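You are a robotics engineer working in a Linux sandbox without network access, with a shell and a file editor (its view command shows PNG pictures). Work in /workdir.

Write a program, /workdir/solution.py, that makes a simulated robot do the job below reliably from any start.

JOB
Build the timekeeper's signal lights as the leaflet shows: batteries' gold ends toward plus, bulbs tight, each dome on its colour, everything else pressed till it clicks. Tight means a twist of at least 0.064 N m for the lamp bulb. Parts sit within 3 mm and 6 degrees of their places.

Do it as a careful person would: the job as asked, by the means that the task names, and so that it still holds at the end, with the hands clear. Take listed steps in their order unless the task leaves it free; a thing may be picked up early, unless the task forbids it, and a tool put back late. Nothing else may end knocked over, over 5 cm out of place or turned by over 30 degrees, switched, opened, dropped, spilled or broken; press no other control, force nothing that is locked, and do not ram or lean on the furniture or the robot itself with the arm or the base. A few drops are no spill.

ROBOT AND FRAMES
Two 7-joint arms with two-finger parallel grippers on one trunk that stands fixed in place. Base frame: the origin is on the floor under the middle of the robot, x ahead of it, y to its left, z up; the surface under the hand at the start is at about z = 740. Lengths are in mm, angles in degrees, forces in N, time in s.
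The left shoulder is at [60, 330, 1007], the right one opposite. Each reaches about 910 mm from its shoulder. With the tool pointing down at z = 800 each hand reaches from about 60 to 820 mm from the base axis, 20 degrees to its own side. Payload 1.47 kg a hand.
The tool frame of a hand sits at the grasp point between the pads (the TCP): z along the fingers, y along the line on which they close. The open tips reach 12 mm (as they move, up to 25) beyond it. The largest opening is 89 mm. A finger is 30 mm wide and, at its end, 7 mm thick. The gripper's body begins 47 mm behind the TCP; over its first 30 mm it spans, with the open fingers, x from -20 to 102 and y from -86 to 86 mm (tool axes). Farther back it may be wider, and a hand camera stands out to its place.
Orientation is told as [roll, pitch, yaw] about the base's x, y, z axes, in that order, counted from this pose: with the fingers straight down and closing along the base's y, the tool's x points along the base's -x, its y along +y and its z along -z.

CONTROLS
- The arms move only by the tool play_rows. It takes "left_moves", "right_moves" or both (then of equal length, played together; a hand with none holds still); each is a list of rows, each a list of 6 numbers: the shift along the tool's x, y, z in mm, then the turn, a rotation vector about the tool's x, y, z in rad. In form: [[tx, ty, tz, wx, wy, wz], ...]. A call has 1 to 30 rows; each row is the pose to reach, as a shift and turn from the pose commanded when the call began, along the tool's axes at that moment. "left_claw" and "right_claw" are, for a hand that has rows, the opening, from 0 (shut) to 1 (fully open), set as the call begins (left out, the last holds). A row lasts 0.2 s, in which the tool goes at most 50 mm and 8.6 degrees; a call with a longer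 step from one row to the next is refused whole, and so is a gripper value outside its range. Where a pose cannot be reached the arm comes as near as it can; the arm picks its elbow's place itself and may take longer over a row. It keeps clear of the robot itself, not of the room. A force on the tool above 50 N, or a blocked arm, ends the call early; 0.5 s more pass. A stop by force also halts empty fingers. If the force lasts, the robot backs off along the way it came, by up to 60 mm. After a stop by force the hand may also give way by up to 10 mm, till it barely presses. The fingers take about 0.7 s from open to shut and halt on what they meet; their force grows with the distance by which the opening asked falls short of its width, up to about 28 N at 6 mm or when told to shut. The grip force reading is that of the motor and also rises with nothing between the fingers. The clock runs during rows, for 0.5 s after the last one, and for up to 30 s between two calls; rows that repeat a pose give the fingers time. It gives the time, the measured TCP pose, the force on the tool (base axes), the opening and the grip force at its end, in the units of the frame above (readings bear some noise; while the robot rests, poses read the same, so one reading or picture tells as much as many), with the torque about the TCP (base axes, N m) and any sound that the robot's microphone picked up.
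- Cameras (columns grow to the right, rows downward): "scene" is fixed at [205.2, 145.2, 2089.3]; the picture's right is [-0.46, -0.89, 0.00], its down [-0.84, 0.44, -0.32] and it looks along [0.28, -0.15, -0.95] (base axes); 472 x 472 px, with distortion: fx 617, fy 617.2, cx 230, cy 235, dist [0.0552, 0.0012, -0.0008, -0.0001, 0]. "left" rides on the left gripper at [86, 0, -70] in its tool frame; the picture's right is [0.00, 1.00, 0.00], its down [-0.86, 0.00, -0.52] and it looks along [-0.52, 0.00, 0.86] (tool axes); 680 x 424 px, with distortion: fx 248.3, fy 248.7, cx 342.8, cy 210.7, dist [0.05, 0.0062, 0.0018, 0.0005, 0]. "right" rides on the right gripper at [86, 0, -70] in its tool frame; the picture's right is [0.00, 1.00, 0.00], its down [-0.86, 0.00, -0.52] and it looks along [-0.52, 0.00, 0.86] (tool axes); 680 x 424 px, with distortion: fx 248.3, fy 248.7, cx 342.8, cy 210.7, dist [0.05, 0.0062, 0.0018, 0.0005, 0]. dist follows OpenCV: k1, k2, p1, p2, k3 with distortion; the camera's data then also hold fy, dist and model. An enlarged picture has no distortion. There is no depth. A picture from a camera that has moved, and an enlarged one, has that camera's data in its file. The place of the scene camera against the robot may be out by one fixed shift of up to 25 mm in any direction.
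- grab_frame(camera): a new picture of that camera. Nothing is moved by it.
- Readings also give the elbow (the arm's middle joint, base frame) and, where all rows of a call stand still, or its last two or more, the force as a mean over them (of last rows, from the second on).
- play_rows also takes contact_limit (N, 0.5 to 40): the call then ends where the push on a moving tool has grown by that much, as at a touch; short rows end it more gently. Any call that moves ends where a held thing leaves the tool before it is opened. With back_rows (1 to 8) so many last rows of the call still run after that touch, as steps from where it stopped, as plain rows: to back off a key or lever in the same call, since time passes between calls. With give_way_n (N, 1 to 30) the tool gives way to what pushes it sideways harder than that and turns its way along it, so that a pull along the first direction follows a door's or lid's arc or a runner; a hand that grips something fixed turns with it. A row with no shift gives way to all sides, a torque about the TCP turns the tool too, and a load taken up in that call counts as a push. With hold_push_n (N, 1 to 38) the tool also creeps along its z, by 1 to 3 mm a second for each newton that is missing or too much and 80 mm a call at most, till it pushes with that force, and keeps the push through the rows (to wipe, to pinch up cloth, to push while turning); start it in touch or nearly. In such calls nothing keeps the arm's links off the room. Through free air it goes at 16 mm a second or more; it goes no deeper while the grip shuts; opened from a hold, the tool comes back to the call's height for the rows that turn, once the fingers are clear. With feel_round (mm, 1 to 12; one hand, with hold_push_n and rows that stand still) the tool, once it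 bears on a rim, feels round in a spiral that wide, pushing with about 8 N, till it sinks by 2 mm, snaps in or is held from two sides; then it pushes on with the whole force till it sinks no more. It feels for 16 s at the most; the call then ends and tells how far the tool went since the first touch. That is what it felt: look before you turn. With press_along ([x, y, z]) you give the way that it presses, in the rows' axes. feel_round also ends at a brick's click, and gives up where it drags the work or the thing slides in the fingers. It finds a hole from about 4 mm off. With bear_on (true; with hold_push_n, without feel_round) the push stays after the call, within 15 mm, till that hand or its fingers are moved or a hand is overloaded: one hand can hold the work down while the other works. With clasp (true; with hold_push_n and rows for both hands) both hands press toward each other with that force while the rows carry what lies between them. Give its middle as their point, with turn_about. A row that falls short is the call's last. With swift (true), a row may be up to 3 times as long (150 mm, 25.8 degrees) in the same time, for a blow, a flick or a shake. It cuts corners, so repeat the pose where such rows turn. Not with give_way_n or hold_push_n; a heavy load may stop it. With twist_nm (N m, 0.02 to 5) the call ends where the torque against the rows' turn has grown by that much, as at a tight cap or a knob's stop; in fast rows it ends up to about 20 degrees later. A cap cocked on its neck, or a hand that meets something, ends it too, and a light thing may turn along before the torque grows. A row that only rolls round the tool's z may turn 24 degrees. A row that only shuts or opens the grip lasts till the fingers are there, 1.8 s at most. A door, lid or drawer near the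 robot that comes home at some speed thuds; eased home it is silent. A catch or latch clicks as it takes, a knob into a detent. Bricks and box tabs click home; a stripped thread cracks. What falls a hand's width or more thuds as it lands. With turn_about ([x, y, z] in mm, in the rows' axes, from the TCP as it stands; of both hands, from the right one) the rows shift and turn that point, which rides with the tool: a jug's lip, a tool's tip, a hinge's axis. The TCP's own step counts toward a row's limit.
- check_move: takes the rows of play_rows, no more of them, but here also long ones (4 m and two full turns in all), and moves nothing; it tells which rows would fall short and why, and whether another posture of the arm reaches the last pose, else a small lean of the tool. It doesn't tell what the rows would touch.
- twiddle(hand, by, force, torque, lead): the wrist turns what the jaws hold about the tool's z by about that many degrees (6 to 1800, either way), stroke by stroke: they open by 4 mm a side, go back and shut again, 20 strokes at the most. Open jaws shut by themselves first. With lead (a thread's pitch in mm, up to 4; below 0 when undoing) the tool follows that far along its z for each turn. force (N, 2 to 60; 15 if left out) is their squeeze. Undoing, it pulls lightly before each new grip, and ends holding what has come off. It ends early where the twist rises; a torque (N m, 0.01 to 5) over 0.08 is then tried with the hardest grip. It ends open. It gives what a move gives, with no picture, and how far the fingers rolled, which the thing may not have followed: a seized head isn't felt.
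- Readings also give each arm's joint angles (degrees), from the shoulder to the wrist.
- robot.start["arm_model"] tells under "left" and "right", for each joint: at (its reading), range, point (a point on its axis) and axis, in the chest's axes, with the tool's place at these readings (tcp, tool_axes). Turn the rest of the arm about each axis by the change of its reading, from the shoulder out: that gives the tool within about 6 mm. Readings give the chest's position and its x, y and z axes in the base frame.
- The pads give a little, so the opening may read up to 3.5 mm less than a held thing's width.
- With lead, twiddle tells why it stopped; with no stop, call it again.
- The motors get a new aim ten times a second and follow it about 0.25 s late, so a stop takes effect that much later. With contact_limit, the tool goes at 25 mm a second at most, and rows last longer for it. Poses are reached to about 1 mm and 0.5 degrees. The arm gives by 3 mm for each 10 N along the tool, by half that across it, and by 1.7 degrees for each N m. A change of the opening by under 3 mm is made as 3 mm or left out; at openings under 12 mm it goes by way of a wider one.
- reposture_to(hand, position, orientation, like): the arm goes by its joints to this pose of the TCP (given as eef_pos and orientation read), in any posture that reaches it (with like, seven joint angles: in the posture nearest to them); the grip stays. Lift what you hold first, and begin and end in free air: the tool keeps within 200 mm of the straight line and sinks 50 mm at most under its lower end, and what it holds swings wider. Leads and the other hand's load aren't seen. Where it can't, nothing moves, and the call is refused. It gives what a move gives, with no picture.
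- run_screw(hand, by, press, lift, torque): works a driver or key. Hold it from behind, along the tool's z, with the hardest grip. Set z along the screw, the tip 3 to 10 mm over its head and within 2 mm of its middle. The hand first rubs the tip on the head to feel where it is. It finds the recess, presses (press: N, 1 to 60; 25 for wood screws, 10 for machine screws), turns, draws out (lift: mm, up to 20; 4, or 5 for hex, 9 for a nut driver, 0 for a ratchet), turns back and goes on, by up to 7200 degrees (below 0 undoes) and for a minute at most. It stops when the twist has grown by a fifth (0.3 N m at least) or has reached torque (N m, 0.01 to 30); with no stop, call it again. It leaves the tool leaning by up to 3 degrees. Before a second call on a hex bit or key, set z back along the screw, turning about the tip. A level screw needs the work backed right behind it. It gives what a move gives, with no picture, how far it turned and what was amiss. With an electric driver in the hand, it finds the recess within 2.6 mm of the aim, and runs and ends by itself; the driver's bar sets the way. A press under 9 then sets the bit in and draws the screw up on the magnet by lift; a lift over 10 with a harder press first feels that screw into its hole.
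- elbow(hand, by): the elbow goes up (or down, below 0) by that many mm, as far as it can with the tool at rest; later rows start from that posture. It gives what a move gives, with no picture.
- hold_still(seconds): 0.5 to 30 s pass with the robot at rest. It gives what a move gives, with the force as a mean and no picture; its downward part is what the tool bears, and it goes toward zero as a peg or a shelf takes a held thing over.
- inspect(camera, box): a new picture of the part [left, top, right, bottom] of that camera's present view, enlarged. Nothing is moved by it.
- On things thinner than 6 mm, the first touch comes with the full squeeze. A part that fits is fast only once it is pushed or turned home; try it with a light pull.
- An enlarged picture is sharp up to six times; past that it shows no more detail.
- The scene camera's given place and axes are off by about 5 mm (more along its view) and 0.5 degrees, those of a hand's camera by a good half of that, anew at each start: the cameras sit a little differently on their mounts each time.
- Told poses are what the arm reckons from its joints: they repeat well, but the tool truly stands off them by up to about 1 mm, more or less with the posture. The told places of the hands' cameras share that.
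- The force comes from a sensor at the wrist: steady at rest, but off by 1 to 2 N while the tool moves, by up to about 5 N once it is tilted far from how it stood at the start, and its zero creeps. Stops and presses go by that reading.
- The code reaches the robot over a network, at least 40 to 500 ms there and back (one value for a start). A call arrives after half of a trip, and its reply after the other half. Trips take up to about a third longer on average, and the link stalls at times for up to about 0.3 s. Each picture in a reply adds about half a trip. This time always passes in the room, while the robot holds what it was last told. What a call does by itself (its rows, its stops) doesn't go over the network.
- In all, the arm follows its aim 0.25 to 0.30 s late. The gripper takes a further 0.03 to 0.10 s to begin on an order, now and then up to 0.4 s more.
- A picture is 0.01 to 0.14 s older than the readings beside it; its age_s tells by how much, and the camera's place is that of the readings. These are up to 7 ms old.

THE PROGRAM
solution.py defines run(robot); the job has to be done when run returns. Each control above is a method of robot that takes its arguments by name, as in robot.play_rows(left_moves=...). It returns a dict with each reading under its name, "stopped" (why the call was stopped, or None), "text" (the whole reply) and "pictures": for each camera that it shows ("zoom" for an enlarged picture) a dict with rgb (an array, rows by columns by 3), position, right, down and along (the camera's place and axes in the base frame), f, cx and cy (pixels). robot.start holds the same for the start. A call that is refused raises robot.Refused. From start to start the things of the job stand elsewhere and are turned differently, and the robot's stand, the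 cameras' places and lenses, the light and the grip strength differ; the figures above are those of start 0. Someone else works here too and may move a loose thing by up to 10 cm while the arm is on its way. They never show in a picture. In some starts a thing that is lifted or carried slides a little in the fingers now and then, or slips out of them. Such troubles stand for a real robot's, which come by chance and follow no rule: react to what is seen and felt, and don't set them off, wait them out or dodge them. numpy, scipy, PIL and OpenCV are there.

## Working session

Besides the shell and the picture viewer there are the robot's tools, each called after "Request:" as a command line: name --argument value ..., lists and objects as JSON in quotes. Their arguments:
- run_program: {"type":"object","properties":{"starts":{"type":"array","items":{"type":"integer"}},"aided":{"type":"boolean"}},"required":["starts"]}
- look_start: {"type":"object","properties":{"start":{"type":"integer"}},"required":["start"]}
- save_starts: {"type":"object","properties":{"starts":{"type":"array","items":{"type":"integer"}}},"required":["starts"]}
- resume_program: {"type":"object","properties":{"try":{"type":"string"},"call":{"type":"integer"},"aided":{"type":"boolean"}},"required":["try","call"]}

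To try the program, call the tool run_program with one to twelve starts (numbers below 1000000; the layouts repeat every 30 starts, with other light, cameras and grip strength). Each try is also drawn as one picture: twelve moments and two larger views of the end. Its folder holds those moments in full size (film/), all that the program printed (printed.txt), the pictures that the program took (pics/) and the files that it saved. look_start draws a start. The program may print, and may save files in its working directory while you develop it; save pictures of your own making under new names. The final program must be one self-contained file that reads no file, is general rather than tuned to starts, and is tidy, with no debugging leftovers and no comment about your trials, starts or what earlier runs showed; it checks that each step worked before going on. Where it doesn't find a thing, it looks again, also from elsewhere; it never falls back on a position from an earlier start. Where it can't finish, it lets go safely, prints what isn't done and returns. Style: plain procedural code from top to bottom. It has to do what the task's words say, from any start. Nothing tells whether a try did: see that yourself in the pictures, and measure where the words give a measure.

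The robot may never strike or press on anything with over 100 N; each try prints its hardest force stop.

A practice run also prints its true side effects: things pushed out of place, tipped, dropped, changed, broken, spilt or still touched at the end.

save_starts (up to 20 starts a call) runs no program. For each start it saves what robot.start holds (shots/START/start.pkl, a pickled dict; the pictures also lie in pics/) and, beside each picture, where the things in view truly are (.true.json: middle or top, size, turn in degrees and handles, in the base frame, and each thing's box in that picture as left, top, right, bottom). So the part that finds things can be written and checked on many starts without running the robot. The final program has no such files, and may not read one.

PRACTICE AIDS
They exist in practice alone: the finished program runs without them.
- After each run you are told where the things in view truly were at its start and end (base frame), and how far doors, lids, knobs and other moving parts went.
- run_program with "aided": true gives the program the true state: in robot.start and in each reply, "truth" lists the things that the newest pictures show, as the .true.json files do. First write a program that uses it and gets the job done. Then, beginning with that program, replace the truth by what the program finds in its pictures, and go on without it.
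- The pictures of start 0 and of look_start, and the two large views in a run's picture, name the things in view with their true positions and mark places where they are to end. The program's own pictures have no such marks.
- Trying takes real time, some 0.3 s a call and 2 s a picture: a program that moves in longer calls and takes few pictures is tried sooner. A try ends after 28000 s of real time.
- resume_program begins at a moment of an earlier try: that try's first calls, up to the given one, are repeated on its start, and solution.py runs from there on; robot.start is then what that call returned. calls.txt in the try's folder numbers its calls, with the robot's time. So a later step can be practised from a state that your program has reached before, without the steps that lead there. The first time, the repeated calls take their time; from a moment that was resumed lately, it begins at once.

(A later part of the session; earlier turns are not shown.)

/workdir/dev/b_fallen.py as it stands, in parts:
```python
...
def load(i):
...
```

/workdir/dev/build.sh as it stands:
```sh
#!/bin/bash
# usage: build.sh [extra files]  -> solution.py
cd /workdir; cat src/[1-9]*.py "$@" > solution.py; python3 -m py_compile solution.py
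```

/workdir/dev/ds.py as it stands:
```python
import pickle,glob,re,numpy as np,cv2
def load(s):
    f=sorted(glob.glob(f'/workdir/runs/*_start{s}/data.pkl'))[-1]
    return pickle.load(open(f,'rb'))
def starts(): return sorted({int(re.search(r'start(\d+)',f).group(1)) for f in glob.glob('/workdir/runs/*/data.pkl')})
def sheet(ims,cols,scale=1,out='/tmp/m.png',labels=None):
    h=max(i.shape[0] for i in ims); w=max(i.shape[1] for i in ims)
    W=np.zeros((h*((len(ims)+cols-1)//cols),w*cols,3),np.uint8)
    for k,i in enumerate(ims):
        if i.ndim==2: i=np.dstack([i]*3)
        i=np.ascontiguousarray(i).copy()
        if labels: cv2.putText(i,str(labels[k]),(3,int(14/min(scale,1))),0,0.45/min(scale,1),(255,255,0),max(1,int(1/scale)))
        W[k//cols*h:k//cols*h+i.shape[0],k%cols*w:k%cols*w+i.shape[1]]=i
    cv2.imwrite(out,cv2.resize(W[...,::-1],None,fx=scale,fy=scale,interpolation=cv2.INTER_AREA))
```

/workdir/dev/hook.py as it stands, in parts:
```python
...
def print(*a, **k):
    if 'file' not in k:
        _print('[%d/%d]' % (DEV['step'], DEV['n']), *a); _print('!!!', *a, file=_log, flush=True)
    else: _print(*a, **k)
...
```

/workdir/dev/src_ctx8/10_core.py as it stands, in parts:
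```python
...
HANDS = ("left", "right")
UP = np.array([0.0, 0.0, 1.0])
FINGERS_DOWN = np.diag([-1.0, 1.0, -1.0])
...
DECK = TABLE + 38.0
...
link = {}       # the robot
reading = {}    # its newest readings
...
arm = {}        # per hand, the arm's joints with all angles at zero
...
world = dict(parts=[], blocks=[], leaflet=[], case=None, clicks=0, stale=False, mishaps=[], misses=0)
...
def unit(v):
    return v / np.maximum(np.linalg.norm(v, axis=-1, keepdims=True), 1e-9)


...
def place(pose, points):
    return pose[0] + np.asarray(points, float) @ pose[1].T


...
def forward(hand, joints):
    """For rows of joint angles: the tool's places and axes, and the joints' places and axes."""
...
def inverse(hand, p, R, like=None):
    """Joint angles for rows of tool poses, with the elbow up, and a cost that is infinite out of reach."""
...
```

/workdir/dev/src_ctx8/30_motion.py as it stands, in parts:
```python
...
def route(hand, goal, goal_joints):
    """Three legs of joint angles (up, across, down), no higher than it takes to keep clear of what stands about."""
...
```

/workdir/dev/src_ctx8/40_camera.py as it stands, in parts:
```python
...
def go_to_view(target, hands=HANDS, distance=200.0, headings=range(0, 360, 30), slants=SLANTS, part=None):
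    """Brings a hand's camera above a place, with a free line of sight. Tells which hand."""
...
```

Request:
run_program --starts '[41,42,43,45,46,48]' --aided true

```text
start 41: the program ran to its end; ended at 3822 s after 1525 calls; force stops 1, the hardest at 50 N; side effects: none; picture: runs/035_start41/film.png
truly, at the start (base frame, mm): signal case middle [638.0, 44.0, 769.0], turned -91.0 degrees; lamp reflector middle [615.0, -300.0, 748.0], turned 66.0 degrees; lamp reflector middle [710.0, -345.0, 748.0], turned -39.0 degrees; lamp reflector middle [791.0, -86.0, 748.0], turned 129.0 degrees; thick battery middle [544.0, 321.0, 753.0], turned 180.0 degrees; thick battery middle [791.0, 116.0, 753.0], turned 170.0 degrees; battery cover middle [761.0, 315.0, 756.0], turned -27.0 degrees; lamp bulb middle [490.0, -145.0, 752.0], turned 115.0 degrees; lamp bulb middle [382.0, -97.0, 752.0], turned -19.0 degrees; lamp bulb middle [501.0, 118.0, 752.0], turned -89.0 degrees; green dome middle [782.0, -182.0, 767.0], turned 130.0 degrees; amber dome middle [400.0, 19.0, 767.0], turned 64.0 degrees; red dome middle [624.0, 437.0, 767.0], turned 161.0 degrees; button cap middle [470.0, 206.0, 750.0], turned 76.0 degrees; bulb holder middle [633.0, -157.0, 750.0], turned -90.0 degrees; battery rest middle [609.0, 260.0, 745.0], turned -71.0 degrees
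truly, at the end (base frame, mm): signal case middle [638.0, 44.0, 769.0], turned -91.0 degrees; lamp reflector middle [674.0, 125.0, 786.0], turned 116.0 degrees; lamp reflector middle [673.0, 43.0, 786.0], turned 148.0 degrees; lamp reflector middle [701.0, -18.0, 789.0], turned 33.0 degrees; thick battery middle [596.0, 122.0, 793.0], turned -91.0 degrees; thick battery middle [595.0, 68.0, 793.0], turned -91.0 degrees; battery cover middle [595.0, 95.0, 795.0], turned 89.0 degrees; lamp bulb middle [674.0, 125.0, 809.0], turned -143.0 degrees; lamp bulb middle [595.0, 117.0, 837.0], turned 163.0 degrees; lamp bulb middle [501.0, 118.0, 752.0], turned -89.0 degrees; green dome middle [782.0, -182.0, 767.0], turned 130.0 degrees; amber dome middle [213.0, 21.0, 72.0], turned 33.0 degrees; red dome middle [624.0, 437.0, 767.0], turned 161.0 degrees; button cap middle [593.0, -30.0, 792.0], turned 139.0 degrees; blue club t-shirt middle [488.0, 734.0, 781.0], its own corners (two of the hem, then the upper outer ends) [[352.0, 778.0, 742.0], [488.0, 753.0, 741.0], [402.0, 657.0, 743.0], [418.0, 813.0, 741.0]], the middle of its top edge [628.0, 725.0, 749.0], 13% lying open
[0/54] DROP battery at [-16.  29.] -> [(array([-43.,  12., 791.]), 174)]
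[0/54] Setback: injected
[1/177]   [177] travel ['heard: thud']
[1/180] DROP battery at [ 92. -61.] -> [(array([ -28., -269.,  753.]), 9)]
[1/180] Setback: injected
[1/210]   [210] travel ['heard: thud', 'stopped (left hand): the held thing left the tool; the commanded pose is now the measured one']
[1/210] Setback: the arm stopped on its way: stopped (left hand): the held thing left the tool; the commanded pose is now the measured one
[2/278] DROP cover at [48. 18.] -> [(array([ 51., -21., 804.]), 139)]
[2/278] Setback: injected
[2/418] Setback: no grip takes the cover to its seat
[3/537] DROP cap at [-97.  -8.] -> [(array([-150.,   42.,  750.]), 180)]
[3/537] Setback: injected
[4/650] DROP reflector near [-89.  37.] -> [(array([-103.,   29.,  797.]), 40)]
[4/650] Setback: injected
[5/737] DROP reflector near [-3. 40.] -> [(array([-127.,   20.,  786.]), 0), (array([ -4.,  57., 797.]), 40)]
[5/737] Setback: injected
[6/887] DROP reflector near [74. 45.] -> [(array([ 64.,  62., 789.]), 10)]
[6/887] Setback: injected
[6/955] Setback: the reflector is not where it was
[6/1024] Setback: the reflector is not where it was
[6/1062] Setback: the reflector is not where it was
[6/1098] Setback: the reflector is not where it was
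[6/1135] Setback: the reflector is not where it was
[6/1135] STEP FAILED the reflector could not be fitted
[8/1214] DROP bulb at [-73. -43.] -> [(array([-73., -44., 837.]), 0)]
[8/1214] Setback: injected
[8/1300] Setback: the fingers did not get down beside the bulb
[8/1386] Setback: the bulb is not between the fingers
[8/1404] Setback: the fingers did not get down beside the bulb
[8/1484]   [1484] stroke ['stopped in row 4 (left hand): the force on the tool passed its limit at 50 N (the readings are from after the ']
[8/1499] Setback: the bulb is not between the fingers
[8/1515] Setback: the bulb is not between the fingers
[8/1515] STEP FAILED the bulb could not be fitted
[8/1516] Stopped: the bulb could not be fitted
[8/1516] Not done: bulb, bulb, dome, dome, dome
[8/1520] end clock 3822 real 7247

start 42: the program ran to its end; ended at 4310 s after 1517 calls; force stops 2, the hardest at 50 N; side effects: sl mirror1 is still touched; picture: runs/035_start42/film.png
truly, at the start (base frame, mm): signal case middle [573.0, -17.0, 769.0], turned -90.0 degrees; lamp reflector middle [741.0, -211.0, 748.0], turned 153.0 degrees; lamp reflector middle [527.0, -279.0, 748.0], turned 49.0 degrees; lamp reflector middle [606.0, -287.0, 748.0], turned 115.0 degrees; thick battery middle [401.0, 249.0, 753.0], turned 119.0 degrees; thick battery middle [479.0, 245.0, 753.0], turned 176.0 degrees; battery cover middle [679.0, 268.0, 756.0], turned 5.0 degrees; lamp bulb middle [502.0, -346.0, 752.0], turned 19.0 degrees; lamp bulb middle [392.0, 7.0, 752.0], turned 22.0 degrees; lamp bulb middle [738.0, -352.0, 752.0], turned 12.0 degrees; green dome middle [727.0, -98.0, 767.0], turned 23.0 degrees; amber dome middle [416.0, -228.0, 767.0], turned 30.0 degrees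; red dome middle [708.0, 41.0, 767.0], turned 27.0 degrees; button cap middle [413.0, -78.0, 750.0], turned -54.0 degrees; battery rest middle [548.0, 178.0, 745.0], turned -90.0 degrees; bulb holder middle [583.0, -207.0, 750.0], turned -90.0 degrees
truly, at the end (base frame, mm): signal case middle [573.0, -17.0, 769.0], turned -90.0 degrees; lamp reflector middle [607.0, -100.0, 786.0], turned 105.0 degrees; lamp reflector middle [179.0, -93.0, 746.0], turned -180.0 degrees; lamp reflector middle [608.0, -17.0, 786.0], turned -177.0 degrees; thick battery middle [529.0, 6.0, 793.0], turned -91.0 degrees; thick battery middle [529.0, 60.0, 793.0], turned -91.0 degrees; battery cover middle [566.0, 64.0, 797.0], turned -89.0 degrees; lamp bulb middle [502.0, -346.0, 752.0], turned 19.0 degrees; lamp bulb middle [607.0, 65.0, 812.0], turned 55.0 degrees; lamp bulb middle [738.0, -352.0, 752.0], turned 12.0 degrees; green dome middle [727.0, -98.0, 767.0], turned 23.0 degrees; amber dome middle [416.0, -228.0, 767.0], turned 30.0 degrees; red dome middle [708.0, 41.0, 767.0], turned 27.0 degrees; button cap middle [529.0, -92.0, 792.0], turned 115.0 degrees; blue club t-shirt middle [438.0, 684.0, 781.0], its own corners (two of the hem, then the upper outer ends) [[302.0, 728.0, 742.0], [438.0, 702.0, 741.0], [352.0, 607.0, 743.0], [368.0, 763.0, 741.0]], the middle of its top edge [578.0, 675.0, 749.0], 13% lying open
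[2/95] DROP cover near [-44. -40.] -> [(array([-42.,   2., 803.]), 146)]
[2/95] Setback: injected
[2/237] Setback: no grip takes the cover to its seat
[2/307] Setback: no grip takes the cover to its seat
[2/380] Setback: no grip takes the cover to its seat
[2/452] Setback: no grip takes the cover to its seat
[2/529] Setback: no grip takes the cover to its seat
[2/529] STEP FAILED the cover could not be fitted
[3/550] DROP cap at [-49. -43.] -> []
[3/550] Setback: injected
[3/611] Setback: a pose is out of reach
[3/651] Setback: the cap does not go into its seat
[3/674] Setback: the case's rings are not where they were
[4/763] DROP reflector at [ 22. -39.] -> [(array([  78., -394.,  745.]), 84)]
[4/763] Setback: injected
[4/859] Setback: the reflector does not go into its seat
[4/902] Setback: the reflector does not go into its seat
[4/945] Setback: the reflector does not go into its seat
[4/976] Setback: the reflector sits too badly in the fingers
[4/1010] Setback: a pose is out of reach
[4/1010] STEP FAILED the reflector could not be fitted
[5/1041]   [1041] set_in_seat ['the right tool went since the first touch: [1.6, 0.9, -1.0]', 'stopped in row 5 (right hand): the force on the tool passed its limit at 50 N (the readings are from after the']
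[5/1050]   [1050] set_in_seat ['the right tool went since the first touch: [0.3, -0.5, -0.2]', 'stopped in row 5 (right hand): the force on the tool passed its limit at 50 N (the readings are from after the']
[5/1051] Setback: the reflector does not go into its seat
[5/1093] Setback: the reflector does not go into its seat
[5/1133] Setback: the reflector does not go into its seat
[5/1175] Setback: the reflector does not go into its seat
[6/1230] DROP reflector at [ 10. -52.] -> [(array([  73., -176.,  748.]), 0), (array([  78., -394.,  745.]), 90)]
[6/1230] Setback: injected
[7/1345] DROP bulb at [37.  8.] -> [(array([ 63.,  57., 797.]), 114)]
[7/1345] Setback: injected
[7/1472] Setback: the fingers met something beside the bulb
[7/1492] Setback: the bulb did not come tight
[7/1499] Setback: the fingers met something beside the bulb
[7/1506] Setback: the fingers met something beside the bulb
[7/1513] Setback: the fingers met something beside the bulb
[7/1513] STEP FAILED the bulb could not be fitted
[7/1514] Stopped: the bulb could not be fitted
[7/1514] Not done: bulb, bulb, bulb, dome, dome, dome
[7/1517] end clock 4310 real 7526

start 43: the program ran to its end; ended at 5475 s after 2119 calls; force stops 0; side effects: none; picture: runs/035_start43/film.png
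truly, at the start (base frame, mm): signal case middle [623.0, -67.0, 769.0], turned -90.0 degrees; lamp reflector middle [478.0, -277.0, 748.0], turned 162.0 degrees; lamp reflector middle [393.0, -321.0, 748.0], turned -139.0 degrees; lamp reflector middle [763.0, -39.0, 748.0], turned -166.0 degrees; thick battery middle [431.0, 130.0, 753.0], turned -57.0 degrees; thick battery middle [740.0, 233.0, 753.0], turned -141.0 degrees; battery cover middle [463.0, 218.0, 756.0], turned 13.0 degrees; lamp bulb middle [764.0, -220.0, 752.0], turned -129.0 degrees; lamp bulb middle [444.0, -90.0, 752.0], turned 171.0 degrees; lamp bulb middle [666.0, -472.0, 752.0], turned 117.0 degrees; green dome middle [620.0, -353.0, 767.0], turned -26.0 degrees; amber dome middle [801.0, -371.0, 767.0], turned 25.0 degrees; red dome middle [721.0, 155.0, 767.0], turned -89.0 degrees; button cap middle [491.0, 48.0, 750.0], turned 179.0 degrees; bulb holder middle [633.0, -257.0, 750.0], turned -90.0 degrees; battery rest middle [598.0, 128.0, 745.0], turned -90.0 degrees
truly, at the end (base frame, mm): signal case middle [622.0, -68.0, 769.0], turned -90.0 degrees; lamp reflector middle [722.0, -91.0, 761.0], turned -90.0 degrees; lamp reflector middle [663.0, -119.0, 789.0], turned 26.0 degrees; thick battery middle [579.0, -45.0, 793.0], turned -90.0 degrees; thick battery middle [579.0, 10.0, 793.0], turned -90.0 degrees; battery cover middle [579.0, -17.0, 795.0], turned -90.0 degrees; lamp bulb middle [656.0, -150.0, 809.0], turned 57.0 degrees; lamp bulb middle [656.0, -68.0, 809.0], turned -71.0 degrees; lamp bulb middle [657.0, 14.0, 809.0], turned -143.0 degrees; green dome middle [657.0, 14.0, 812.0], turned 61.0 degrees; amber dome middle [656.0, -68.0, 812.0], turned -47.0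 degrees; red dome middle [360.0, 21.0, 773.0], turned -80.0 degrees; button cap middle [578.0, -142.0, 792.0], turned 7.0 degrees; blue club t-shirt middle [488.0, 634.0, 781.0], its own corners (two of the hem, then the upper outer ends) [[352.0, 678.0, 742.0], [488.0, 652.0, 741.0], [402.0, 557.0, 743.0], [418.0, 713.0, 741.0]], the middle of its top edge [628.0, 625.0, 749.0], 13% lying open
[1/68] Setback: the fingers did not close on the battery
[3/156] DROP cap at [ 3. 11.] -> [(array([-28., 191., 750.]), 180)]
[3/156] Setback: injected
[4/275] DROP reflector at [34. 57.] -> [(array([ 37.,  56., 789.]), 8)]
[4/275] Setback: injected
[5/382] DROP reflector at [ 78. -31.] -> [(array([ 38.,  56., 789.]), 8), (array([ 88.,   5., 795.]), 149)]
[5/382] Setback: injected
[5/451] Setback: the reflector is not where it was
[5/522] Setback: the reflector is not where it was
[5/595] Setback: the reflector is not where it was
[5/661] Setback: the reflector is not where it was
[5/732] Setback: the reflector is not where it was
[5/732] STEP FAILED the reflector could not be fitted
[6/803] Setback: the reflector is not where it was
[6/871] Setback: the reflector is not where it was
[6/942] Setback: the reflector is not where it was
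[6/1013] Setback: the reflector is not where it was
[6/1081] Setback: the reflector is not where it was
[6/1149] Setback: the reflector is not where it was
[6/1149] STEP FAILED the reflector could not be fitted
[8/1234] DROP bulb near [-2. 45.] -> [(array([-99., 202., 752.]), 80)]
[8/1234] Setback: injected
[9/1334] DROP bulb at [ 74. -21.] -> [(array([ 77., -17., 790.]), 76)]
[9/1334] Setback: injected
[9/1404] Setback: the bulb is not where it was
[9/1561] Setback: no grip takes the bulb to its seat
[10/1627] DROP dome near [-77.  30.] -> []
[10/1627] Setback: injected
[10/1707] Setback: the dome turns out to be in a seat
[11/1747] DROP dome at [-30.  52.] -> [(array([-192.,  132.,  767.]), 90)]
[11/1747] Setback: injected
[12/1847] DROP dome at [-23. -21.] -> [(array([470.,  10., 767.]), 90)]
[12/1847] Setback: injected
[12/1903] Setback: the dome does not go into its seat
[12/1964] Setback: the dome does not go into its seat
[12/2010] Setback: the dome does not go into its seat
[12/2053] Setback: the dome does not go into its seat
[12/2098] Setback: the dome does not go into its seat
[12/2098] STEP FAILED the dome could not be fitted
[12/2105] Stopped: the dome could not be fitted
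[12/2105] Not done: dome
[12/2108] end clock 5474 real 8848

start 45: the program ran to its end; ended at 3401 s after 1354 calls; force stops 0; side effects: none; picture: runs/035_start45/film.png
truly, at the start (base frame, mm): signal case middle [573.0, -67.0, 769.0], turned -90.0 degrees; lamp reflector middle [471.0, -437.0, 748.0], turned -60.0 degrees; lamp reflector middle [448.0, -214.0, 748.0], turned 1.0 degrees; lamp reflector middle [724.0, -55.0, 748.0], turned -128.0 degrees; thick battery middle [467.0, 221.0, 753.0], turned 115.0 degrees; thick battery middle [412.0, -91.0, 753.0], turned -121.0 degrees; battery cover middle [613.0, 306.0, 756.0], turned -6.0 degrees; lamp bulb middle [349.0, -283.0, 752.0], turned -72.0 degrees; lamp bulb middle [289.0, -187.0, 752.0], turned 108.0 degrees; lamp bulb middle [694.0, -377.0, 752.0], turned 175.0 degrees; green dome middle [619.0, 220.0, 767.0], turned -31.0 degrees; amber dome middle [722.0, -206.0, 767.0], turned -17.0 degrees; red dome middle [414.0, 58.0, 767.0], turned 140.0 degrees; button cap middle [740.0, 241.0, 750.0], turned 70.0 degrees; battery rest middle [548.0, 128.0, 745.0], turned -90.0 degrees; bulb holder middle [583.0, -257.0, 750.0], turned -90.0 degrees
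truly, at the end (base frame, mm): signal case middle [573.0, -67.0, 769.0], turned -90.0 degrees; lamp reflector middle [570.0, 35.0, 789.0], turned -157.0 degrees; lamp reflector middle [607.0, 15.0, 786.0], turned -15.0 degrees; lamp reflector middle [607.0, -68.0, 786.0], turned -19.0 degrees; thick battery middle [529.0, -44.0, 793.0], turned -90.0 degrees; thick battery middle [529.0, 10.0, 793.0], turned -90.0 degrees; battery cover middle [529.0, -17.0, 795.0], turned 90.0 degrees; lamp bulb middle [349.0, -283.0, 752.0], turned -72.0 degrees; lamp bulb middle [289.0, -187.0, 752.0], turned 108.0 degrees; lamp bulb middle [694.0, -377.0, 752.0], turned 175.0 degrees; green dome middle [619.0, 220.0, 767.0], turned -31.0 degrees; amber dome middle [722.0, -206.0, 767.0], turned -17.0 degrees; red dome middle [414.0, 58.0, 767.0], turned 140.0 degrees; button cap middle [529.0, -142.0, 792.0], turned 86.0 degrees; blue club t-shirt middle [438.0, 634.0, 781.0], its own corners (two of the hem, then the upper outer ends) [[302.0, 678.0, 742.0], [438.0, 652.0, 741.0], [352.0, 557.0, 743.0], [368.0, 713.0, 741.0]], the middle of its top edge [578.0, 625.0, 749.0], 13% lying open
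[0/46]   [46] before ['heard: thud']
[0/51] DROP battery at [106. -43.] -> [(array([112., -43., 803.]), 90)]
[0/51] Setback: injected
[1/177] DROP battery at [ 88. -43.] -> [(array([155., -66., 765.]), 90)]
[1/177] Setback: injected
[2/270] DROP cover at [ 5. 33.] -> [(array([  9., -15., 804.]), 129)]
[2/270] Setback: injected
[2/403] Setback: no grip takes the cover to its seat
[2/494] Setback: no grip takes the cover to its seat
[3/552] DROP cap at [-86. -34.] -> [(array([-111.,    9.,  788.]), 180)]
[3/552] Setback: injected
[4/707] DROP reflector at [-83.  15.] -> [(array([-89.,   1., 789.]), 10)]
[4/707] Setback: injected
[4/803] Setback: the reflector does not go into its seat
[4/844] Setback: the reflector does not go into its seat
[5/896] DROP reflector at [86.  3.] -> [(array([-103.,   -2.,  789.]), 8), (array([ 89.,  -2., 789.]), 9)]
[5/896] Setback: injected
[6/998] Setback: the reflector is not where it was
[6/1069] Setback: the reflector is not where it was
[6/1136] Setback: the reflector is not where it was
[6/1204] Setback: the reflector is not where it was
[6/1282] Setback: the reflector is not where it was
[6/1350] Setback: the reflector is not where it was
[6/1350] STEP FAILED the reflector could not be fitted
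[6/1351] Stopped: the reflector could not be fitted
[6/1351] Not done: reflector, bulb, bulb, bulb, dome, dome, dome
[6/1353] end clock 3401 real 6057

start 46: the program ran to its end; ended at 3421 s after 1308 calls; force stops 0; side effects: none; picture: runs/035_start46/film.png
truly, at the start (base frame, mm): signal case middle [623.0, -17.0, 769.0], turned -90.0 degrees; lamp reflector middle [384.0, -195.0, 748.0], turned 21.0 degrees; lamp reflector middle [468.0, -111.0, 748.0], turned 8.0 degrees; lamp reflector middle [691.0, -374.0, 748.0], turned -112.0 degrees; thick battery middle [596.0, 233.0, 753.0], turned 20.0 degrees; thick battery middle [436.0, 40.0, 753.0], turned 94.0 degrees; battery cover middle [746.0, 355.0, 756.0], turned -79.0 degrees; lamp bulb middle [614.0, -369.0, 752.0], turned -58.0 degrees; lamp bulb middle [495.0, -8.0, 752.0], turned 94.0 degrees; lamp bulb middle [436.0, -44.0, 752.0], turned 22.0 degrees; green dome middle [786.0, 11.0, 773.0], turned -167.0 degrees; amber dome middle [819.0, -257.0, 767.0], turned 0.0 degrees; red dome middle [751.0, 183.0, 767.0], turned -61.0 degrees; button cap middle [418.0, 180.0, 750.0], turned 134.0 degrees; battery rest middle [598.0, 178.0, 745.0], turned -90.0 degrees; bulb holder middle [633.0, -207.0, 750.0], turned -90.0 degrees
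truly, at the end (base frame, mm): signal case middle [622.0, -18.0, 769.0], turned -90.0 degrees; lamp reflector middle [657.0, 63.0, 786.0], turned 9.0 degrees; lamp reflector middle [651.0, -120.0, 797.0], turned -175.0 degrees; lamp reflector middle [656.0, -19.0, 786.0], turned -119.0 degrees; thick battery middle [578.0, 5.0, 793.0], turned -90.0 degrees; thick battery middle [579.0, 59.0, 793.0], turned -90.0 degrees; battery cover middle [578.0, 32.0, 795.0], turned 90.0 degrees; lamp bulb middle [614.0, -369.0, 752.0], turned -58.0 degrees; lamp bulb middle [495.0, -8.0, 752.0], turned 94.0 degrees; lamp bulb middle [436.0, -44.0, 752.0], turned 22.0 degrees; green dome middle [786.0, 11.0, 773.0], turned -167.0 degrees; amber dome middle [819.0, -257.0, 767.0], turned 0.0 degrees; red dome middle [751.0, 183.0, 767.0], turned -61.0 degrees; button cap middle [568.0, -65.0, 788.0], turned 43.0 degrees; blue club t-shirt middle [488.0, 684.0, 781.0], its own corners (two of the hem, then the upper outer ends) [[352.0, 728.0, 742.0], [488.0, 702.0, 741.0], [402.0, 607.0, 743.0], [418.0, 763.0, 741.0]], the middle of its top edge [628.0, 675.0, 749.0], 13% lying open
[0/53] DROP battery near [-80. -37.] -> [(array([-78., -68., 792.]), 134)]
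[0/53] Setback: injected
[2/212] DROP cover at [-56.  42.] -> [(array([-66.,  38., 805.]), 10)]
[2/212] Setback: injected
[3/337] DROP cap at [ 56. -57.] -> [(array([ 48., -54., 788.]), 0)]
[3/337] Setback: injected
[3/407] Setback: the cap is not where it was
[3/481] Setback: the cap is not between the fingers
[3/486] Setback: the cap is not where it was
[3/558] Setback: the cap is not between the fingers
[3/565] Setback: the cap is not where it was
[3/565] STEP FAILED the cap could not be fitted
[4/599] DROP reflector at [60. 13.] -> [(array([ 47.,   6., 786.]), 0)]
[4/599] Setback: injected
[5/714] DROP reflector near [ 1. 38.] -> [(array([ 46.,   7., 786.]), 0), (array([  3.,  42., 798.]), 50)]
[5/714] Setback: injected
[5/819] Setback: the reflector does not go into its seat
[5/858] Setback: the reflector does not go into its seat
[5/897] Setback: the reflector does not go into its seat
[5/937] Setback: the reflector does not go into its seat
[5/978] Setback: the reflector does not go into its seat
[5/978] STEP FAILED the reflector could not be fitted
[6/1007] DROP reflector near [90. 31.] -> [(array([102.,  29., 797.]), 42), (array([  1.,  34., 786.]), 0)]
[6/1007] Setback: injected
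[6/1086] Setback: the reflector is not between the fingers
[6/1091] Setback: the reflector is not where it was
[6/1161] Setback: the reflector is not where it was
[6/1233] Setback: the reflector is not where it was
[6/1302] Setback: the reflector is not where it was
[6/1302] STEP FAILED the reflector could not be fitted
[6/1303] Stopped: the reflector could not be fitted
[6/1303] Not done: reflector, bulb, bulb, bulb, dome, dome, dome
[6/1306] end clock 3421 real 6599

start 48: the program ran to its end; ended at 3499 s after 1294 calls; force stops 0; side effects: none; picture: runs/035_start48/film.png
truly, at the start (base frame, mm): signal case middle [428.0, -68.0, 769.0], turned -86.0 degrees; lamp reflector middle [688.0, -395.0, 748.0], turned -83.0 degrees; lamp reflector middle [606.0, -123.0, 748.0], turned 72.0 degrees; lamp reflector middle [740.0, -285.0, 748.0], turned -159.0 degrees; thick battery middle [703.0, 127.0, 753.0], turned -34.0 degrees; thick battery middle [596.0, -45.0, 753.0], turned 65.0 degrees; battery cover middle [527.0, 316.0, 756.0], turned -86.0 degrees; lamp bulb middle [677.0, -173.0, 752.0], turned 74.0 degrees; lamp bulb middle [597.0, -387.0, 752.0], turned -32.0 degrees; lamp bulb middle [739.0, -159.0, 752.0], turned -90.0 degrees; green dome middle [724.0, -45.0, 767.0], turned -98.0 degrees; amber dome middle [709.0, 39.0, 767.0], turned 114.0 degrees; red dome middle [792.0, 245.0, 767.0], turned 126.0 degrees; button cap middle [558.0, 35.0, 750.0], turned 96.0 degrees; bulb holder middle [583.0, -257.0, 750.0], turned -90.0 degrees; battery rest middle [548.0, 128.0, 745.0], turned -90.0 degrees
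truly, at the end (base frame, mm): signal case middle [428.0, -73.0, 769.0], turned -85.0 degrees; lamp reflector middle [462.0, -70.0, 786.0], turned 112.0 degrees; lamp reflector middle [436.0, 119.0, 748.0], turned 67.0 degrees; lamp reflector middle [455.0, 13.0, 786.0], turned -9.0 degrees; thick battery middle [378.0, 1.0, 793.0], turned -85.0 degrees; thick battery middle [383.0, -54.0, 793.0], turned -84.0 degrees; battery cover middle [381.0, -26.0, 796.0], turned -85.0 degrees; lamp bulb middle [455.0, 12.0, 809.0], turned 105.0 degrees; lamp bulb middle [462.0, -70.0, 809.0], turned 166.0 degrees; lamp bulb middle [469.0, -151.0, 809.0], turned 42.0 degrees; green dome middle [455.0, 12.0, 812.0], turned 117.0 degrees; amber dome middle [456.0, -72.0, 814.0], turned -24.0 degrees; red dome middle [792.0, 245.0, 767.0], turned 126.0 degrees; button cap middle [391.0, -151.0, 792.0], turned 55.0 degrees; blue club t-shirt middle [438.0, 634.0, 781.0], its own corners (two of the hem, then the upper outer ends) [[302.0, 678.0, 742.0], [438.0, 652.0, 741.0], [352.0, 557.0, 743.0], [368.0, 713.0, 741.0]], the middle of its top edge [578.0, 625.0, 749.0], 13% lying open
[0/55] DROP battery near [-73. -44.] -> [(array([-71., -35., 800.]), 79)]
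[0/55] Setback: injected
[1/171]   [171] before ['heard: thud']
[1/176] DROP battery at [ -2. -13.] -> [(array([-12., -12., 791.]), 5)]
[1/176] Setback: injected
[2/303] DROP cover near [-48. -42.] -> [(array([-50., -43., 796.]), 0)]
[2/303] Setback: injected
[2/379] Setback: the cover is not where it was
[2/457] Setback: the cover is not where it was
[2/532] Setback: the cover is not where it was
[2/611] Setback: the cover is not between the fingers
[2/623] Setback: the cover is not where it was
[2/623] STEP FAILED the cover could not be fitted
[4/692] DROP reflector near [-91.  31.] -> [(array([-127.,   25.,  786.]), 0)]
[4/692] Setback: injected
[6/768] Setback: the reflector is not where it was
[6/790] Setback: the reflector is not where it was
[6/809] Setback: the reflector is not where it was
[6/846] Setback: the reflector is not where it was
[6/881] Setback: the reflector is not where it was
[6/920] Setback: the reflector is not where it was
[6/920] STEP FAILED the reflector could not be fitted
[7/962] DROP bulb at [-72.  38.] -> [(array([ -6., 270., 752.]), 76)]
[7/962] Setback: injected
[10/1117] DROP dome near [-88.  37.] -> [(array([-87.,  28., 827.]), 0)]
[10/1117] Setback: injected
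[11/1265] DROP dome near [-7. 40.] -> [(array([-88., 290., 767.]), 90)]
[11/1265] Setback: injected
[11/1267] Setback: the arm fell short on its way
[11/1269] Setback: the arm fell short on its way
[11/1271] Setback: the arm fell short on its way
[11/1273] Setback: the arm fell short on its way
[11/1275] Setback: the arm fell short on its way
[11/1275] STEP FAILED the dome could not be fitted
[11/1276] Stopped: the dome could not be fitted
[11/1276] Not done: dome, dome
[11/1278] The hand could not be parked: the arm fell short on its way
[11/1278] end clock 3499 real 5903
```

```bash
cd /workdir; grep -n "" runs/035_start48/log.txt | tail -48 | cut -c1-260
```

```text
1399:  #1258 3458s travel_above/travel repo r [481.7 -65.5 899. ] F[-0.6 -0.1 -4.4] op 53.6   J14,57,6,53,25,121,34
1400:  #1259 3461s bring/before play r [482.9 -66.1 902.6] F[-0.5 -0.1 -4. ] op 59.5   J14,57,6,52,25,122,34
1401:  #1260 3462s bring/before play r [483.  -66.  932.9] F[-0.6  0.  -4.1] op 0.0   J14,56,7,48,26,126,37
1402:  #1261 3465s go_to_view/travel repo r [ 299.8   67.8 1261. ] F[-1.4  0.6 -5.1] op 0.0   J18,54,48,42,62,135,28
1403:  #1262 3467s go_to_view/travel repo r [ 277.3 -142.5 1477.6] F[-2.   1.4 -2.8] op 0.0   J22,51,86,37,99,144,19
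1404:  #1263 3470s go_to_view/travel repo r [ 450.5 -144.7 1294.8] F[-0.3  0.1  1.2] op 0.0   J32,47,170,26,165,161,0
1405:  #1263+ reposture_to REFUSED it found no way there; nothing moved {'hand': 'right', 'position': [156.66062994436106, -305.4902897116458, 1589.7192151362688], 'orientation': [-67.75958871148974, 45.52599722392343, 50.59195499031977], 'like': [39.893511732
1406:  #1264 3472s go_to_view/travel repo r [ 377.2 -235.  1472.3] F[-1.   0.8  3.2] op 0.0   J33,38,147,39,145,152,15
1407:  #1264+ reposture_to REFUSED it found no way there; nothing moved {'hand': 'right', 'position': [156.66062994436106, -305.4902897116458, 1589.7192151362688], 'orientation': [-67.75958871148974, 45.52599722392343, 50.59195499031977], 'like': [39.893511732
1408:  #1265 3476s travel/follow play r [ 183.  -301.4 1583.9] F[-2.2  1.3  3.2] op 0.0  ["right hand out of reach, approached as far as the arm can: row 12 (row 12: the arm would meet the robot's body"] J31,27,127,52,132,146,28
1409:no view the arm fell short on its way
1410:!!! DROP dome near [-7. 40.] -> [(array([-88., 290., 767.]), 90)]
1411:!!! Setback: injected
1412:  #1266 3478s <module>/recover play r [ 183.2 -301.9 1593.4] F[-2.   1.2  3.4] op 0.0   J38,24,122,45,133,144,31
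1413:  #1266+ reposture_to REFUSED it found no way there; nothing moved {'hand': 'right', 'position': [-233.30628137928215, -227.07126228666584, 1529.0225035834542], 'orientation': [-91.00510380783655, -2.691152200893476, -18.433547431682214], 'like': [33.3983
1414:  #1266+ reposture_to REFUSED it found no way there; nothing moved {'hand': 'right', 'position': [-47.441223037498986, -310.34078544923455, 1614.3051871710613], 'orientation': [-89.83151690026904, 24.71404037409848, 11.889560656333934], 'like': [35.715114
1415:  #1267 3481s travel/follow play r [ 155.5 -307.4 1601.6] F[-1.7  1.2  2.9] op 0.0  ["right hand out of reach, approached as far as the arm can: row 2 (row 2: the arm would meet the robot's body; "] J16,12,115,49,170,150,45
1416:!!! Setback: the arm fell short on its way
1417:  #1268 3482s <module>/recover play r [ 155.5 -307.4 1612.1] F[-1.6  1.2  3. ] op 0.0   J37,10,92,40,173,145,47
1418:  #1268+ reposture_to REFUSED it found no way there; nothing moved {'hand': 'right', 'position': [-200.63941371868953, -205.6894698939982, 1607.4329131743089], 'orientation': [-99.72309451201009, 0.15578794094822068, -27.072002851667328], 'like': [33.2483
1419:  #1268+ reposture_to REFUSED it found no way there; nothing moved {'hand': 'right', 'position': [-36.73771533228529, -300.42633895536164, 1655.380548361456], 'orientation': [-95.61412024391161, 25.375447099800574, 4.701503693018847], 'like': [35.54805118
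1420:  #1269 3485s travel/follow play r [ 144.4 -308.7 1617.7] F[-1.7  0.9  3. ] op 0.0  ["right hand out of reach, approached as far as the arm can: row 1 (row 1: the arm would meet the robot's body; "] J44,10,86,39,170,144,46
1421:!!! Setback: the arm fell short on its way
1422:  #1270 3486s <module>/recover play r [ 144.4 -309.4 1621.8] F[-1.4  1.2  2.5] op 0.0  ['right hand out of reach, approached as far as the arm can: row 1 (row 1: the arm is stretched; short by 5.0 mm'] J59,12,76,33,165,141,45
1423:  #1270+ reposture_to REFUSED it found no way there; nothing moved {'hand': 'right', 'position': [-210.29456638549152, -232.06047672067302, 1613.846516092172], 'orientation': [-94.95980736462482, 2.1646905451764997, -28.723065520669348], 'like': [49.46374
1424:  #1270+ reposture_to REFUSED it found no way there; nothing moved {'hand': 'right', 'position': [-48.259218484658945, -320.2239092897248, 1660.8976938518404], 'orientation': [-92.88651084822266, 24.931759467230794, 3.778998996955451], 'like': [54.4722463
1425:  #1271 3488s travel/follow play r [ 142.7 -308.7 1623.1] F[-2.3  1.3  2.6] op 0.0  ["right hand out of reach, approached as far as the arm can: row 1 (row 1: the arm would meet the robot's body; "] J60,12,75,33,164,140,45
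1426:!!! Setback: the arm fell short on its way
1427:  #1272 3490s <module>/recover play r [ 143.  -309.3 1625. ] F[-1.8  1.4  2.8] op 0.0  ['right hand out of reach, approached as far as the arm can: row 1 (row 1: the arm is stretched; short by 8.0 mm'] J69,14,70,27,159,138,44
1428:  #1272+ reposture_to REFUSED it found no way there; nothing moved {'hand': 'right', 'position': [-212.7411572766872, -247.98710972910567, 1619.4333482404409], 'orientation': [-92.81366278722408, 3.8633395929604766, -28.406501876458528], 'like': [57.17336
1429:  #1272+ reposture_to REFUSED it found no way there; nothing moved {'hand': 'right', 'position': [-46.707905703846116, -330.7899908137945, 1664.3671565535947], 'orientation': [-91.34527925318946, 25.695231705963554, 4.562412881165389], 'like': [63.4866839
1430:  #1273 3492s travel/follow play r [ 141.1 -309.6 1625.5] F[-1.9  1.4  2.6] op 0.0  ["right hand out of reach, approached as far as the arm can: row 1 (row 1: the arm would meet the robot's body; "] J71,14,69,26,158,137,44
1431:!!! Setback: the arm fell short on its way
1432:  #1274 3493s <module>/recover play r [ 141.4 -310.1 1626.2] F[-1.8  1.5  2.6] op 0.0  ['right hand out of reach, approached as far as the arm can: row 1 (row 1: the arm is stretched; short by 9.0 mm'] J77,15,66,23,156,136,44
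1433:  #1274+ reposture_to REFUSED it found no way there; nothing moved {'hand': 'right', 'position': [-213.99635834913397, -258.6447477617014, 1624.24386618003], 'orientation': [-91.3156182977369, 5.146721539868238, -28.547265479611596], 'like': [62.798367900
1434:  #1274+ reposture_to REFUSED it found no way there; nothing moved {'hand': 'right', 'position': [-46.85242034574626, -338.24754265708543, 1666.8386361078144], 'orientation': [-90.29116118565139, 26.103850534728505, 4.574464227259474], 'like': [70.0491839
1435:  #1275 3495s travel/follow play r [ 139.7 -310.1 1627.6] F[-1.5  1.3  2.7] op 0.0  ["right hand out of reach, approached as far as the arm can: row 1 (row 1: the arm would meet the robot's body; "] J77,15,66,23,156,135,44
1436:!!! Setback: the arm fell short on its way
1437:!!! STEP FAILED the dome could not be fitted
1438:  #1276 3496s <module>/recover play r [ 139.7 -310.  1627.6] F[-1.8  1.4  2.8] op 0.0  ['right hand out of reach, approached as far as the arm can: row 1 (row 1: the arm is stretched; short by 10.0 m'] J77,15,66,23,156,135,44
1439:!!! Stopped: the dome could not be fitted
1440:!!! Not done: dome, dome
1441:  #1277 3497s finish/recover play r [ 139.7 -310.  1627.6] F[-1.5  1.4  2.6] op 0.0  ['right hand out of reach, approached as far as the arm can: row 1 (row 1: the arm is stretched; short by 10.0 m'] J77,15,66,23,156,135,44
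1442:  #1277+ reposture_to REFUSED it found no way there; nothing moved {'hand': 'right', 'position': [-132.87670725727617, -154.41854574248623, 1630.5166791384174], 'orientation': [-93.98277940803517, 12.776702399179186, -48.076096016369576], 'like': [43.0786
1443:  #1277+ reposture_to REFUSED it found no way there; nothing moved {'hand': 'right', 'position': [-29.351237678779057, -303.98840488003293, 1665.8709088926378], 'orientation': [-91.10081735000303, 30.498172469652317, -5.66763808304821], 'like': [60.189302
1444:  #1278 3499s travel/follow play r [ 139.7 -310.  1627.6] F[-1.6  1.5  2.7] op 0.0  ["right hand out of reach, approached as far as the arm can: row 1 (row 1: the arm would meet the robot's body; "] J77,15,66,23,156,135,44
1445:!!! The hand could not be parked: the arm fell short on its way
1446:!!! end clock 3499 real 5903
```

```bash
cd /workdir; for s in 41 43 45 46 48; do echo == $s; grep -E "^(STEP|!!!|  CHART|  FALLEN|  PLAN)" runs/035_start$s/log.txt | awk -v s=$s '/^STEP/{st=$2} (s==41&&st==6)||(s==43&&st==5)||(s==45&&st==6)||(s==46&&(st==3))||(s==48&&(st==2||st==6))' | sed -E "s/\('(bul|dom)', \[[^]]*\], [0-9.]*\),? ?//g" | cut -c1-200 | head -16; done
```

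```text
== 41
STEP 6 reflector metal call 838 real 4439
  PLAN reflector [734.7  46.6 760.9] cost 557 left to_seat False lean 5/30 [450.  240.  760.5]
  PLAN reflector [734.7  46.4 760.9] cost 106 left to_seat False lean 5/60 [ 660. -280.  748.]
  PLAN reflector [ 661.  -280.2  747.9] cost 9 right to_seat True lean 0/0 [670.6 -38.5 786. ]
!!! DROP reflector near [74. 45.] -> [(array([ 64.,  62., 789.]), 10)]
!!! Setback: injected
  CHART [('ref', [498.0, 94.0], 0.42)]
  CHART [('ref', [498.0, 94.0], 0.42)]
  CHART [('ref', [498.0, 94.0], 0.42)]
  CHART [('ref', [498.0, 94.0], 0.42)]
!!! Setback: the reflector is not where it was
  CHART [('ref', [495.0, 91.0], 0.44)]
  CHART [('ref', [495.0, 91.0], 0.44)]
  CHART [('ref', [495.0, 91.0], 0.44)]
  CHART [('ref', [495.0, 91.0], 0.44)]
!!! Setback: the reflector is not where it was
== 43
STEP 5 reflector metal call 362 real 1497
  PLAN reflector [763.4 -39.1 748. ] cost 34 right to_seat True lean 15/15 [656.9 -66.2 786. ]
!!! DROP reflector at [ 78. -31.] -> [(array([ 38.,  56., 789.]), 8), (array([ 88.,   5., 795.]), 149)]
!!! Setback: injected
  CHART [('ref', [854.0, -52.0], 0.31)]
  CHART [('ref', [854.0, -52.0], 0.31)]
  CHART [('ref', [539.0, 124.0], 0.34), ('ref', [854.0, -52.0], 0.31)]
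  CHART [('ref', [539.0, 124.0], 0.34), ('ref', [854.0, -52.0], 0.31)]
!!! Setback: the reflector is not where it was
  CHART [('ref', [250.0, -89.0], 0.34), ('ref', [855.0, -54.0], 0.33)]
  CHART [('ref', [250.0, -89.0], 0.34), ('ref', [855.0, -54.0], 0.33)]
  CHART [('ref', [250.0, -89.0], 0.34), ('ref', [855.0, -54.0], 0.33)]
  CHART [('ref', [250.0, -89.0], 0.34), ('ref', [855.0, -54.0], 0.33)]
!!! Setback: the reflector is not where it was
  CHART [('ref', [250.0, -172.0], 0.34), ('ref', [249.0, -89.0], 0.33)]
  CHART [('ref', [250.0, -172.0], 0.34), ('ref', [539.0, 124.0], 0.34)]
== 45
STEP 6 reflector metal call 994 real 4887
!!! Setback: the reflector is not where it was
  CHART [('ref', [569.0, 69.0], 0.49)]
  CHART [('ref', [569.0, 69.0], 0.5)]
  CHART [('ref', [973.0, -259.0], 0.53)]
  CHART [('ref', [973.0, -259.0], 0.53)]
!!! Setback: the reflector is not where it was
  CHART [('ref', [569.0, 68.0], 0.51)]
  CHART [('ref', [569.0, 68.0], 0.5)]
  CHART [('ref', [569.0, 68.0], 0.5)]
  CHART [('ref', [569.0, 68.0], 0.5)]
!!! Setback: the reflector is not where it was
  CHART [('ref', [569.0, 68.0], 0.53)]
  CHART [('ref', [569.0, 68.0], 0.51)]
  CHART [('ref', [569.0, 68.0], 0.51)]
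!!! Setback: the reflector is not where it was
== 46
STEP 3 cap white call 319 real 1908
  PLAN cap [418.6 180.4 749.7] cost 7 left to_seat True lean 0/0 [580.  -90.8 792. ]
!!! DROP cap at [ 56. -57.] -> [(array([ 48., -54., 788.]), 0)]
!!! Setback: injected
  CHART [('ref', [470.0, -110.0], 1.0), ('ref', [693.0, -373.0], 0.99), ('ref', [386.0, -195.0], 1.0), ('cap', [248.0, 77.0], 0.32)]
  CHART [('ref', [470.0, -110.0], 1.0), ('ref', [693.0, -374.0], 1.0), ('ref', [386.0, -195.0], 1.0), ('cap', [248.0, 77.0], 0.32)]
  CHART [('ref', [470.0, -110.0], 1.0), ('ref', [693.0, -374.0], 1.0), ('ref', [386.0, -195.0], 1.0), ('cap', [248.0, 77.0], 0.32)]
  CHART [('ref', [470.0, -110.0], 1.0), ('ref', [692.0, -374.0], 1.0), ('ref', [385.0, -195.0], 1.0), ('cap', [248.0, 77.0], 0.32)]
!!! Setback: the cap is not where it was
  CHART [('ref', [470.0, -110.0], 0.99), ('ref', [693.0, -373.0], 1.0), ('ref', [386.0, -195.0], 0.99), ('cap', [249.0, 78.0], 0.31)]
  CHART [('ref', [470.0, -112.0], 1.0), ('ref', [693.0, -374.0], 1.0), ('ref', [386.0, -196.0], 1.0), ('cap', [249.0, 78.0], 0.31)]
  CHART [('ref', [471.0, -110.0], 1.0), ('ref', [693.0, -374.0], 1.0), ('ref', [386.0, -193.0], 1.0), ('cap', [249.0, 78.0], 0.31)]
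  CHART [('ref', [471.0, -110.0], 1.0), ('ref', [693.0, -374.0], 1.0), ('ref', [386.0, -193.0], 1.0), ('cap', [249.0, 78.0], 0.31)]
  PLAN cap [241.6  59.2 755.9] cost 64 right to_seat True lean 60/30 [580.4 -90.1 792. ]
!!! Setback: the cap is not between the fingers
!!! Setback: the cap is not where it was
== 48
STEP 2 cover white call 282 real 1680
  PLAN cover [526.7 315.5 756.6] cost 8 left to_seat True lean 0/0 [379.9 -26.1 795. ]
!!! DROP cover near [-48. -42.] -> [(array([-50., -43., 796.]), 0)]
!!! Setback: injected
  CHART [('cap', [558.0, 34.0], 0.84), ('ref', [606.0, -123.0], 0.99), ('ref', [741.0, -284.0], 0.99), ('ref', [689.0, -394.0], 0.98), ]
  CHART [('ref', [606.0, -123.0], 0.99), ('cap', [558.0, 34.0], 0.84), ('ref', [741.0, -284.0], 1.0), ('ref', [689.0, -394.0], 1.0), ('cov', [495.0, 79.0], 0.33)]
  CHART [('ref', [606.0, -123.0], 0.99), ('cap', [558.0, 34.0], 0.9), ('ref', [689.0, -394.0], 1.0), ('ref', [741.0, -284.0], 1.0), ('cov', [569.0, 60.0], 0.45)]
  CHART [('ref', [606.0, -123.0], 0.99), ('cap', [558.0, 34.0], 0.9), ('ref', [689.0, -394.0], 1.0), ('ref', [741.0, -284.0], 1.0), ('cov', [569.0, 60.0], 0.45)]
!!! Setback: the cover is not where it was
  CHART [('cap', [558.0, 34.0], 0.86), ('ref', [606.0, -123.0], 0.99), ('ref', [741.0, -284.0], 0.99), ('ref', [689.0, -394.0], 0.95), ]
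  CHART [('ref', [606.0, -123.0], 0.99), ('cap', [558.0, 34.0], 0.86), ('ref', [740.0, -284.0], 1.0), ('ref', [689.0, -394.0], 1.0), ('cov', [495.0, 79.0], 0.31)]
  CHART [('ref', [606.0, -122.0], 0.99), ('cap', [558.0, 34.0], 0.89), ('ref', [689.0, -394.0], 1.0), ('ref', [740.0, -284.0], 1.0), ('cov', [569.0, 60.0], 0.44)]
  CHART [('ref', [606.0, -122.0], 0.99), ('ref', [689.0, -394.0], 1.0), ('cap', [558.0, 34.0], 0.89), ('ref', [740.0, -284.0], 1.0), ('cov', [569.0, 60.0], 0.44)]
!!! Setback: the cover is not where it was
  CHART [('ref', [607.0, -122.0], 1.0), ('cap', [558.0, 34.0], 0.85), ('ref', [741.0, -284.0], 1.0), ('ref', [689.0, -394.0], 0.99), ('cov', [495.0, 79.0], 0.34)]
  CHART [('ref', [607.0, -122.0], 1.0), ('cap', [558.0, 34.0], 0.9), ('ref', [689.0, -394.0], 0.99), ('ref', [741.0, -284.0], 1.0), ('cov', [570.0, 60.0], 0.46)]
```

```bash
cd /workdir; cat dev/off0.py; cat > /tmp/t1.py <<'EOF'
__name__='x'
exec(open('/workdir/dev/vv.py').read())
st=pickle.load(open('/workdir/runs/035_start48/state11.pkl','rb'))
for k in ('world','held','aim','arm','mount','reading','balance'): globals()[k].update(st[k])
link.update(working='right')
J=np.array([14,56,7,48,26,126,37.])
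p,R,_,_=forward('right',J[None]); print(p)
reading['right_joint angles']=J; reading['right_eef_pos']=p[0]; reading['right_opening']=0
reading['right_orientation']=Rotation.from_matrix(R[0]@FINGERS_DOWN).as_euler('xyz',degrees=True)
for height in (950,1000,1050,1100):
    inward=(arm['right']['points'][0]-p[0])*[1,1,0]
    pull=np.clip(np.linalg.norm(inward)-640,0,0.35*(height-p[0][2]))
    print(height,inverse('right',(p[0]+UP*(height-p[0][2])+unit(inward)*pull)[None],R,J))
print(R[0], arm['right']['low'],arm['right']['high'])
def travel(hand,goal):
    j,c=inverse(hand,goal[0][None],goal[1][None]); print(hand,goal[0],j,c)
    for leg in route(hand,goal,j[0]): print(leg[0].round(),leg[-1].round())
go_to_view(place(world['case'],[0,0,DECK+15]),HANDS,270,np.arange(-40,41,20),(24,))
EOF
dev/build.sh; python3 /tmp/t1.py
```

```text
import glob,pickle,time,sys
sys.path.insert(0,'/workdir/dev')
for _f in sorted(glob.glob('/workdir/src/[1-9]*.py')): pass
_src=''.join(open(f).read() for f in sorted(glob.glob('/workdir/src/[1-9]*.py')))
open('/tmp/_sol.py','w').write(_src)
exec(compile(_src,'/tmp/_sol.py','exec'))
from ds import *
np.set_printoptions(precision=2,suppress=True,linewidth=190)
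NAMES={'thick battery':'battery','battery cover':'cover','button cap':'cap','lamp reflector':'reflector','lamp bulb':'bulb','green dome':'dome','amber dome':'dome','red dome':'dome'}
def true_pose(t):
    k=NAMES[t['name']]; c=np.array(t['centre'],float); y=t['yaw']
    if k=='battery': R=turn(UP,y)@turn([0,1,0],90-t['tilt'])
    elif k in('bulb','dome') and t['tilt']>0: R=turn(UP,y)@turn([0,1,0],-t['tilt'])
    else: R=turn(UP,y)
    return c,R
def true_case(T):
    c=[t for t in T if t['name']=='signal case'][0]
    return (np.array(c['centre'][:2]+[0.]),turn(UP,c['yaw']))
def calibrated(s):
    d=load(s); case,m=pickle.load(open('/workdir/dev/cal.pkl','rb'))[s]
    for x in d['data']: x['view']=corrected(x['view'],m[x['view']['hand']])
    world['case']=case; mount.update(m)
    return d
COL={'thick battery':'red and gold','battery cover':'white','button cap':'white','lamp reflector':'grey','lamp bulb':'grey','green dome':'green','amber dome':'amber','red dome':'red'}
def draw(v,pose,pieces,colour,reach=1.5,up=1,crop=None,base=None):
    im=cv2.resize(v['rgb'] if base is None else base,None,fx=up,fy=up,interpolation=cv2.INTER_LINEAR).copy()
    pts,n,e,w,sc=find_edges(v,pose,pieces,colour,reach)
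    U=lambda p:tuple(int(x) for x in np.round((p+.5)*up-.5))
    for p,q,k in zip(project(v,place(pose,pts)),e,w):
        cv2.circle(im,U(q),1,(255,255,0) if k>.5 else(255,0,255),-1); cv2.circle(im,U(p),0,(0,0,255),-1)
    if crop:
        c=np.array(U(project(v,pose[0]))); h=crop*up//2; im=np.pad(im,((h,h),(h,h),(0,0)))
        c=np.clip(c,0,[im.shape[1]-2*h,im.shape[0]-2*h]); im=im[c[1]:c[1]+2*h,c[0]:c[0]+2*h]
    return im
[[490.26 -70.38 939.57]]
950 (array([[ 13.82,  55.95,   7.41,  46.53,  26.28, 127.33,  37.99]]), array([0.74]))
1000 (array([[ 13.05,  58.32,  10.28,  35.03,  28.13, 135.18,  44.6 ]]), array([7.01]))
1050 (array([[ 31.15,  91.76,  39.03,  26.  ,  14.12, 172.  ,  84.46]]), array([inf]))
1100 (array([[ 30.83,  47.13, 169.  ,  26.  , 169.  , 161.46,   3.57]]), array([inf]))
[[ 0.52 -0.19 -0.83]
 [-0.1  -0.98  0.16]
 [-0.85 -0.   -0.53]] [-169. -110. -169.   26. -169.  -89. -169.] [169. 112. 169. 175. 169. 172. 169.]
right [309.45 -30.08 929.78] [[ 66.19 -11.45   5.   142.66 -49.82  61.34 121.04]] [5.66]
[ 14.  56.   7.  48.  26. 126.  37.] [ 14.  56.   7.  48.  26. 126.  37.]
[ 14.  56.   7.  48.  26. 126.  37.] [ 66. -11.   5. 143. -50.  61. 121.]
[ 66. -11.   5. 143. -50.  61. 121.] [ 66. -11.   5. 143. -50.  61. 121.]
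```

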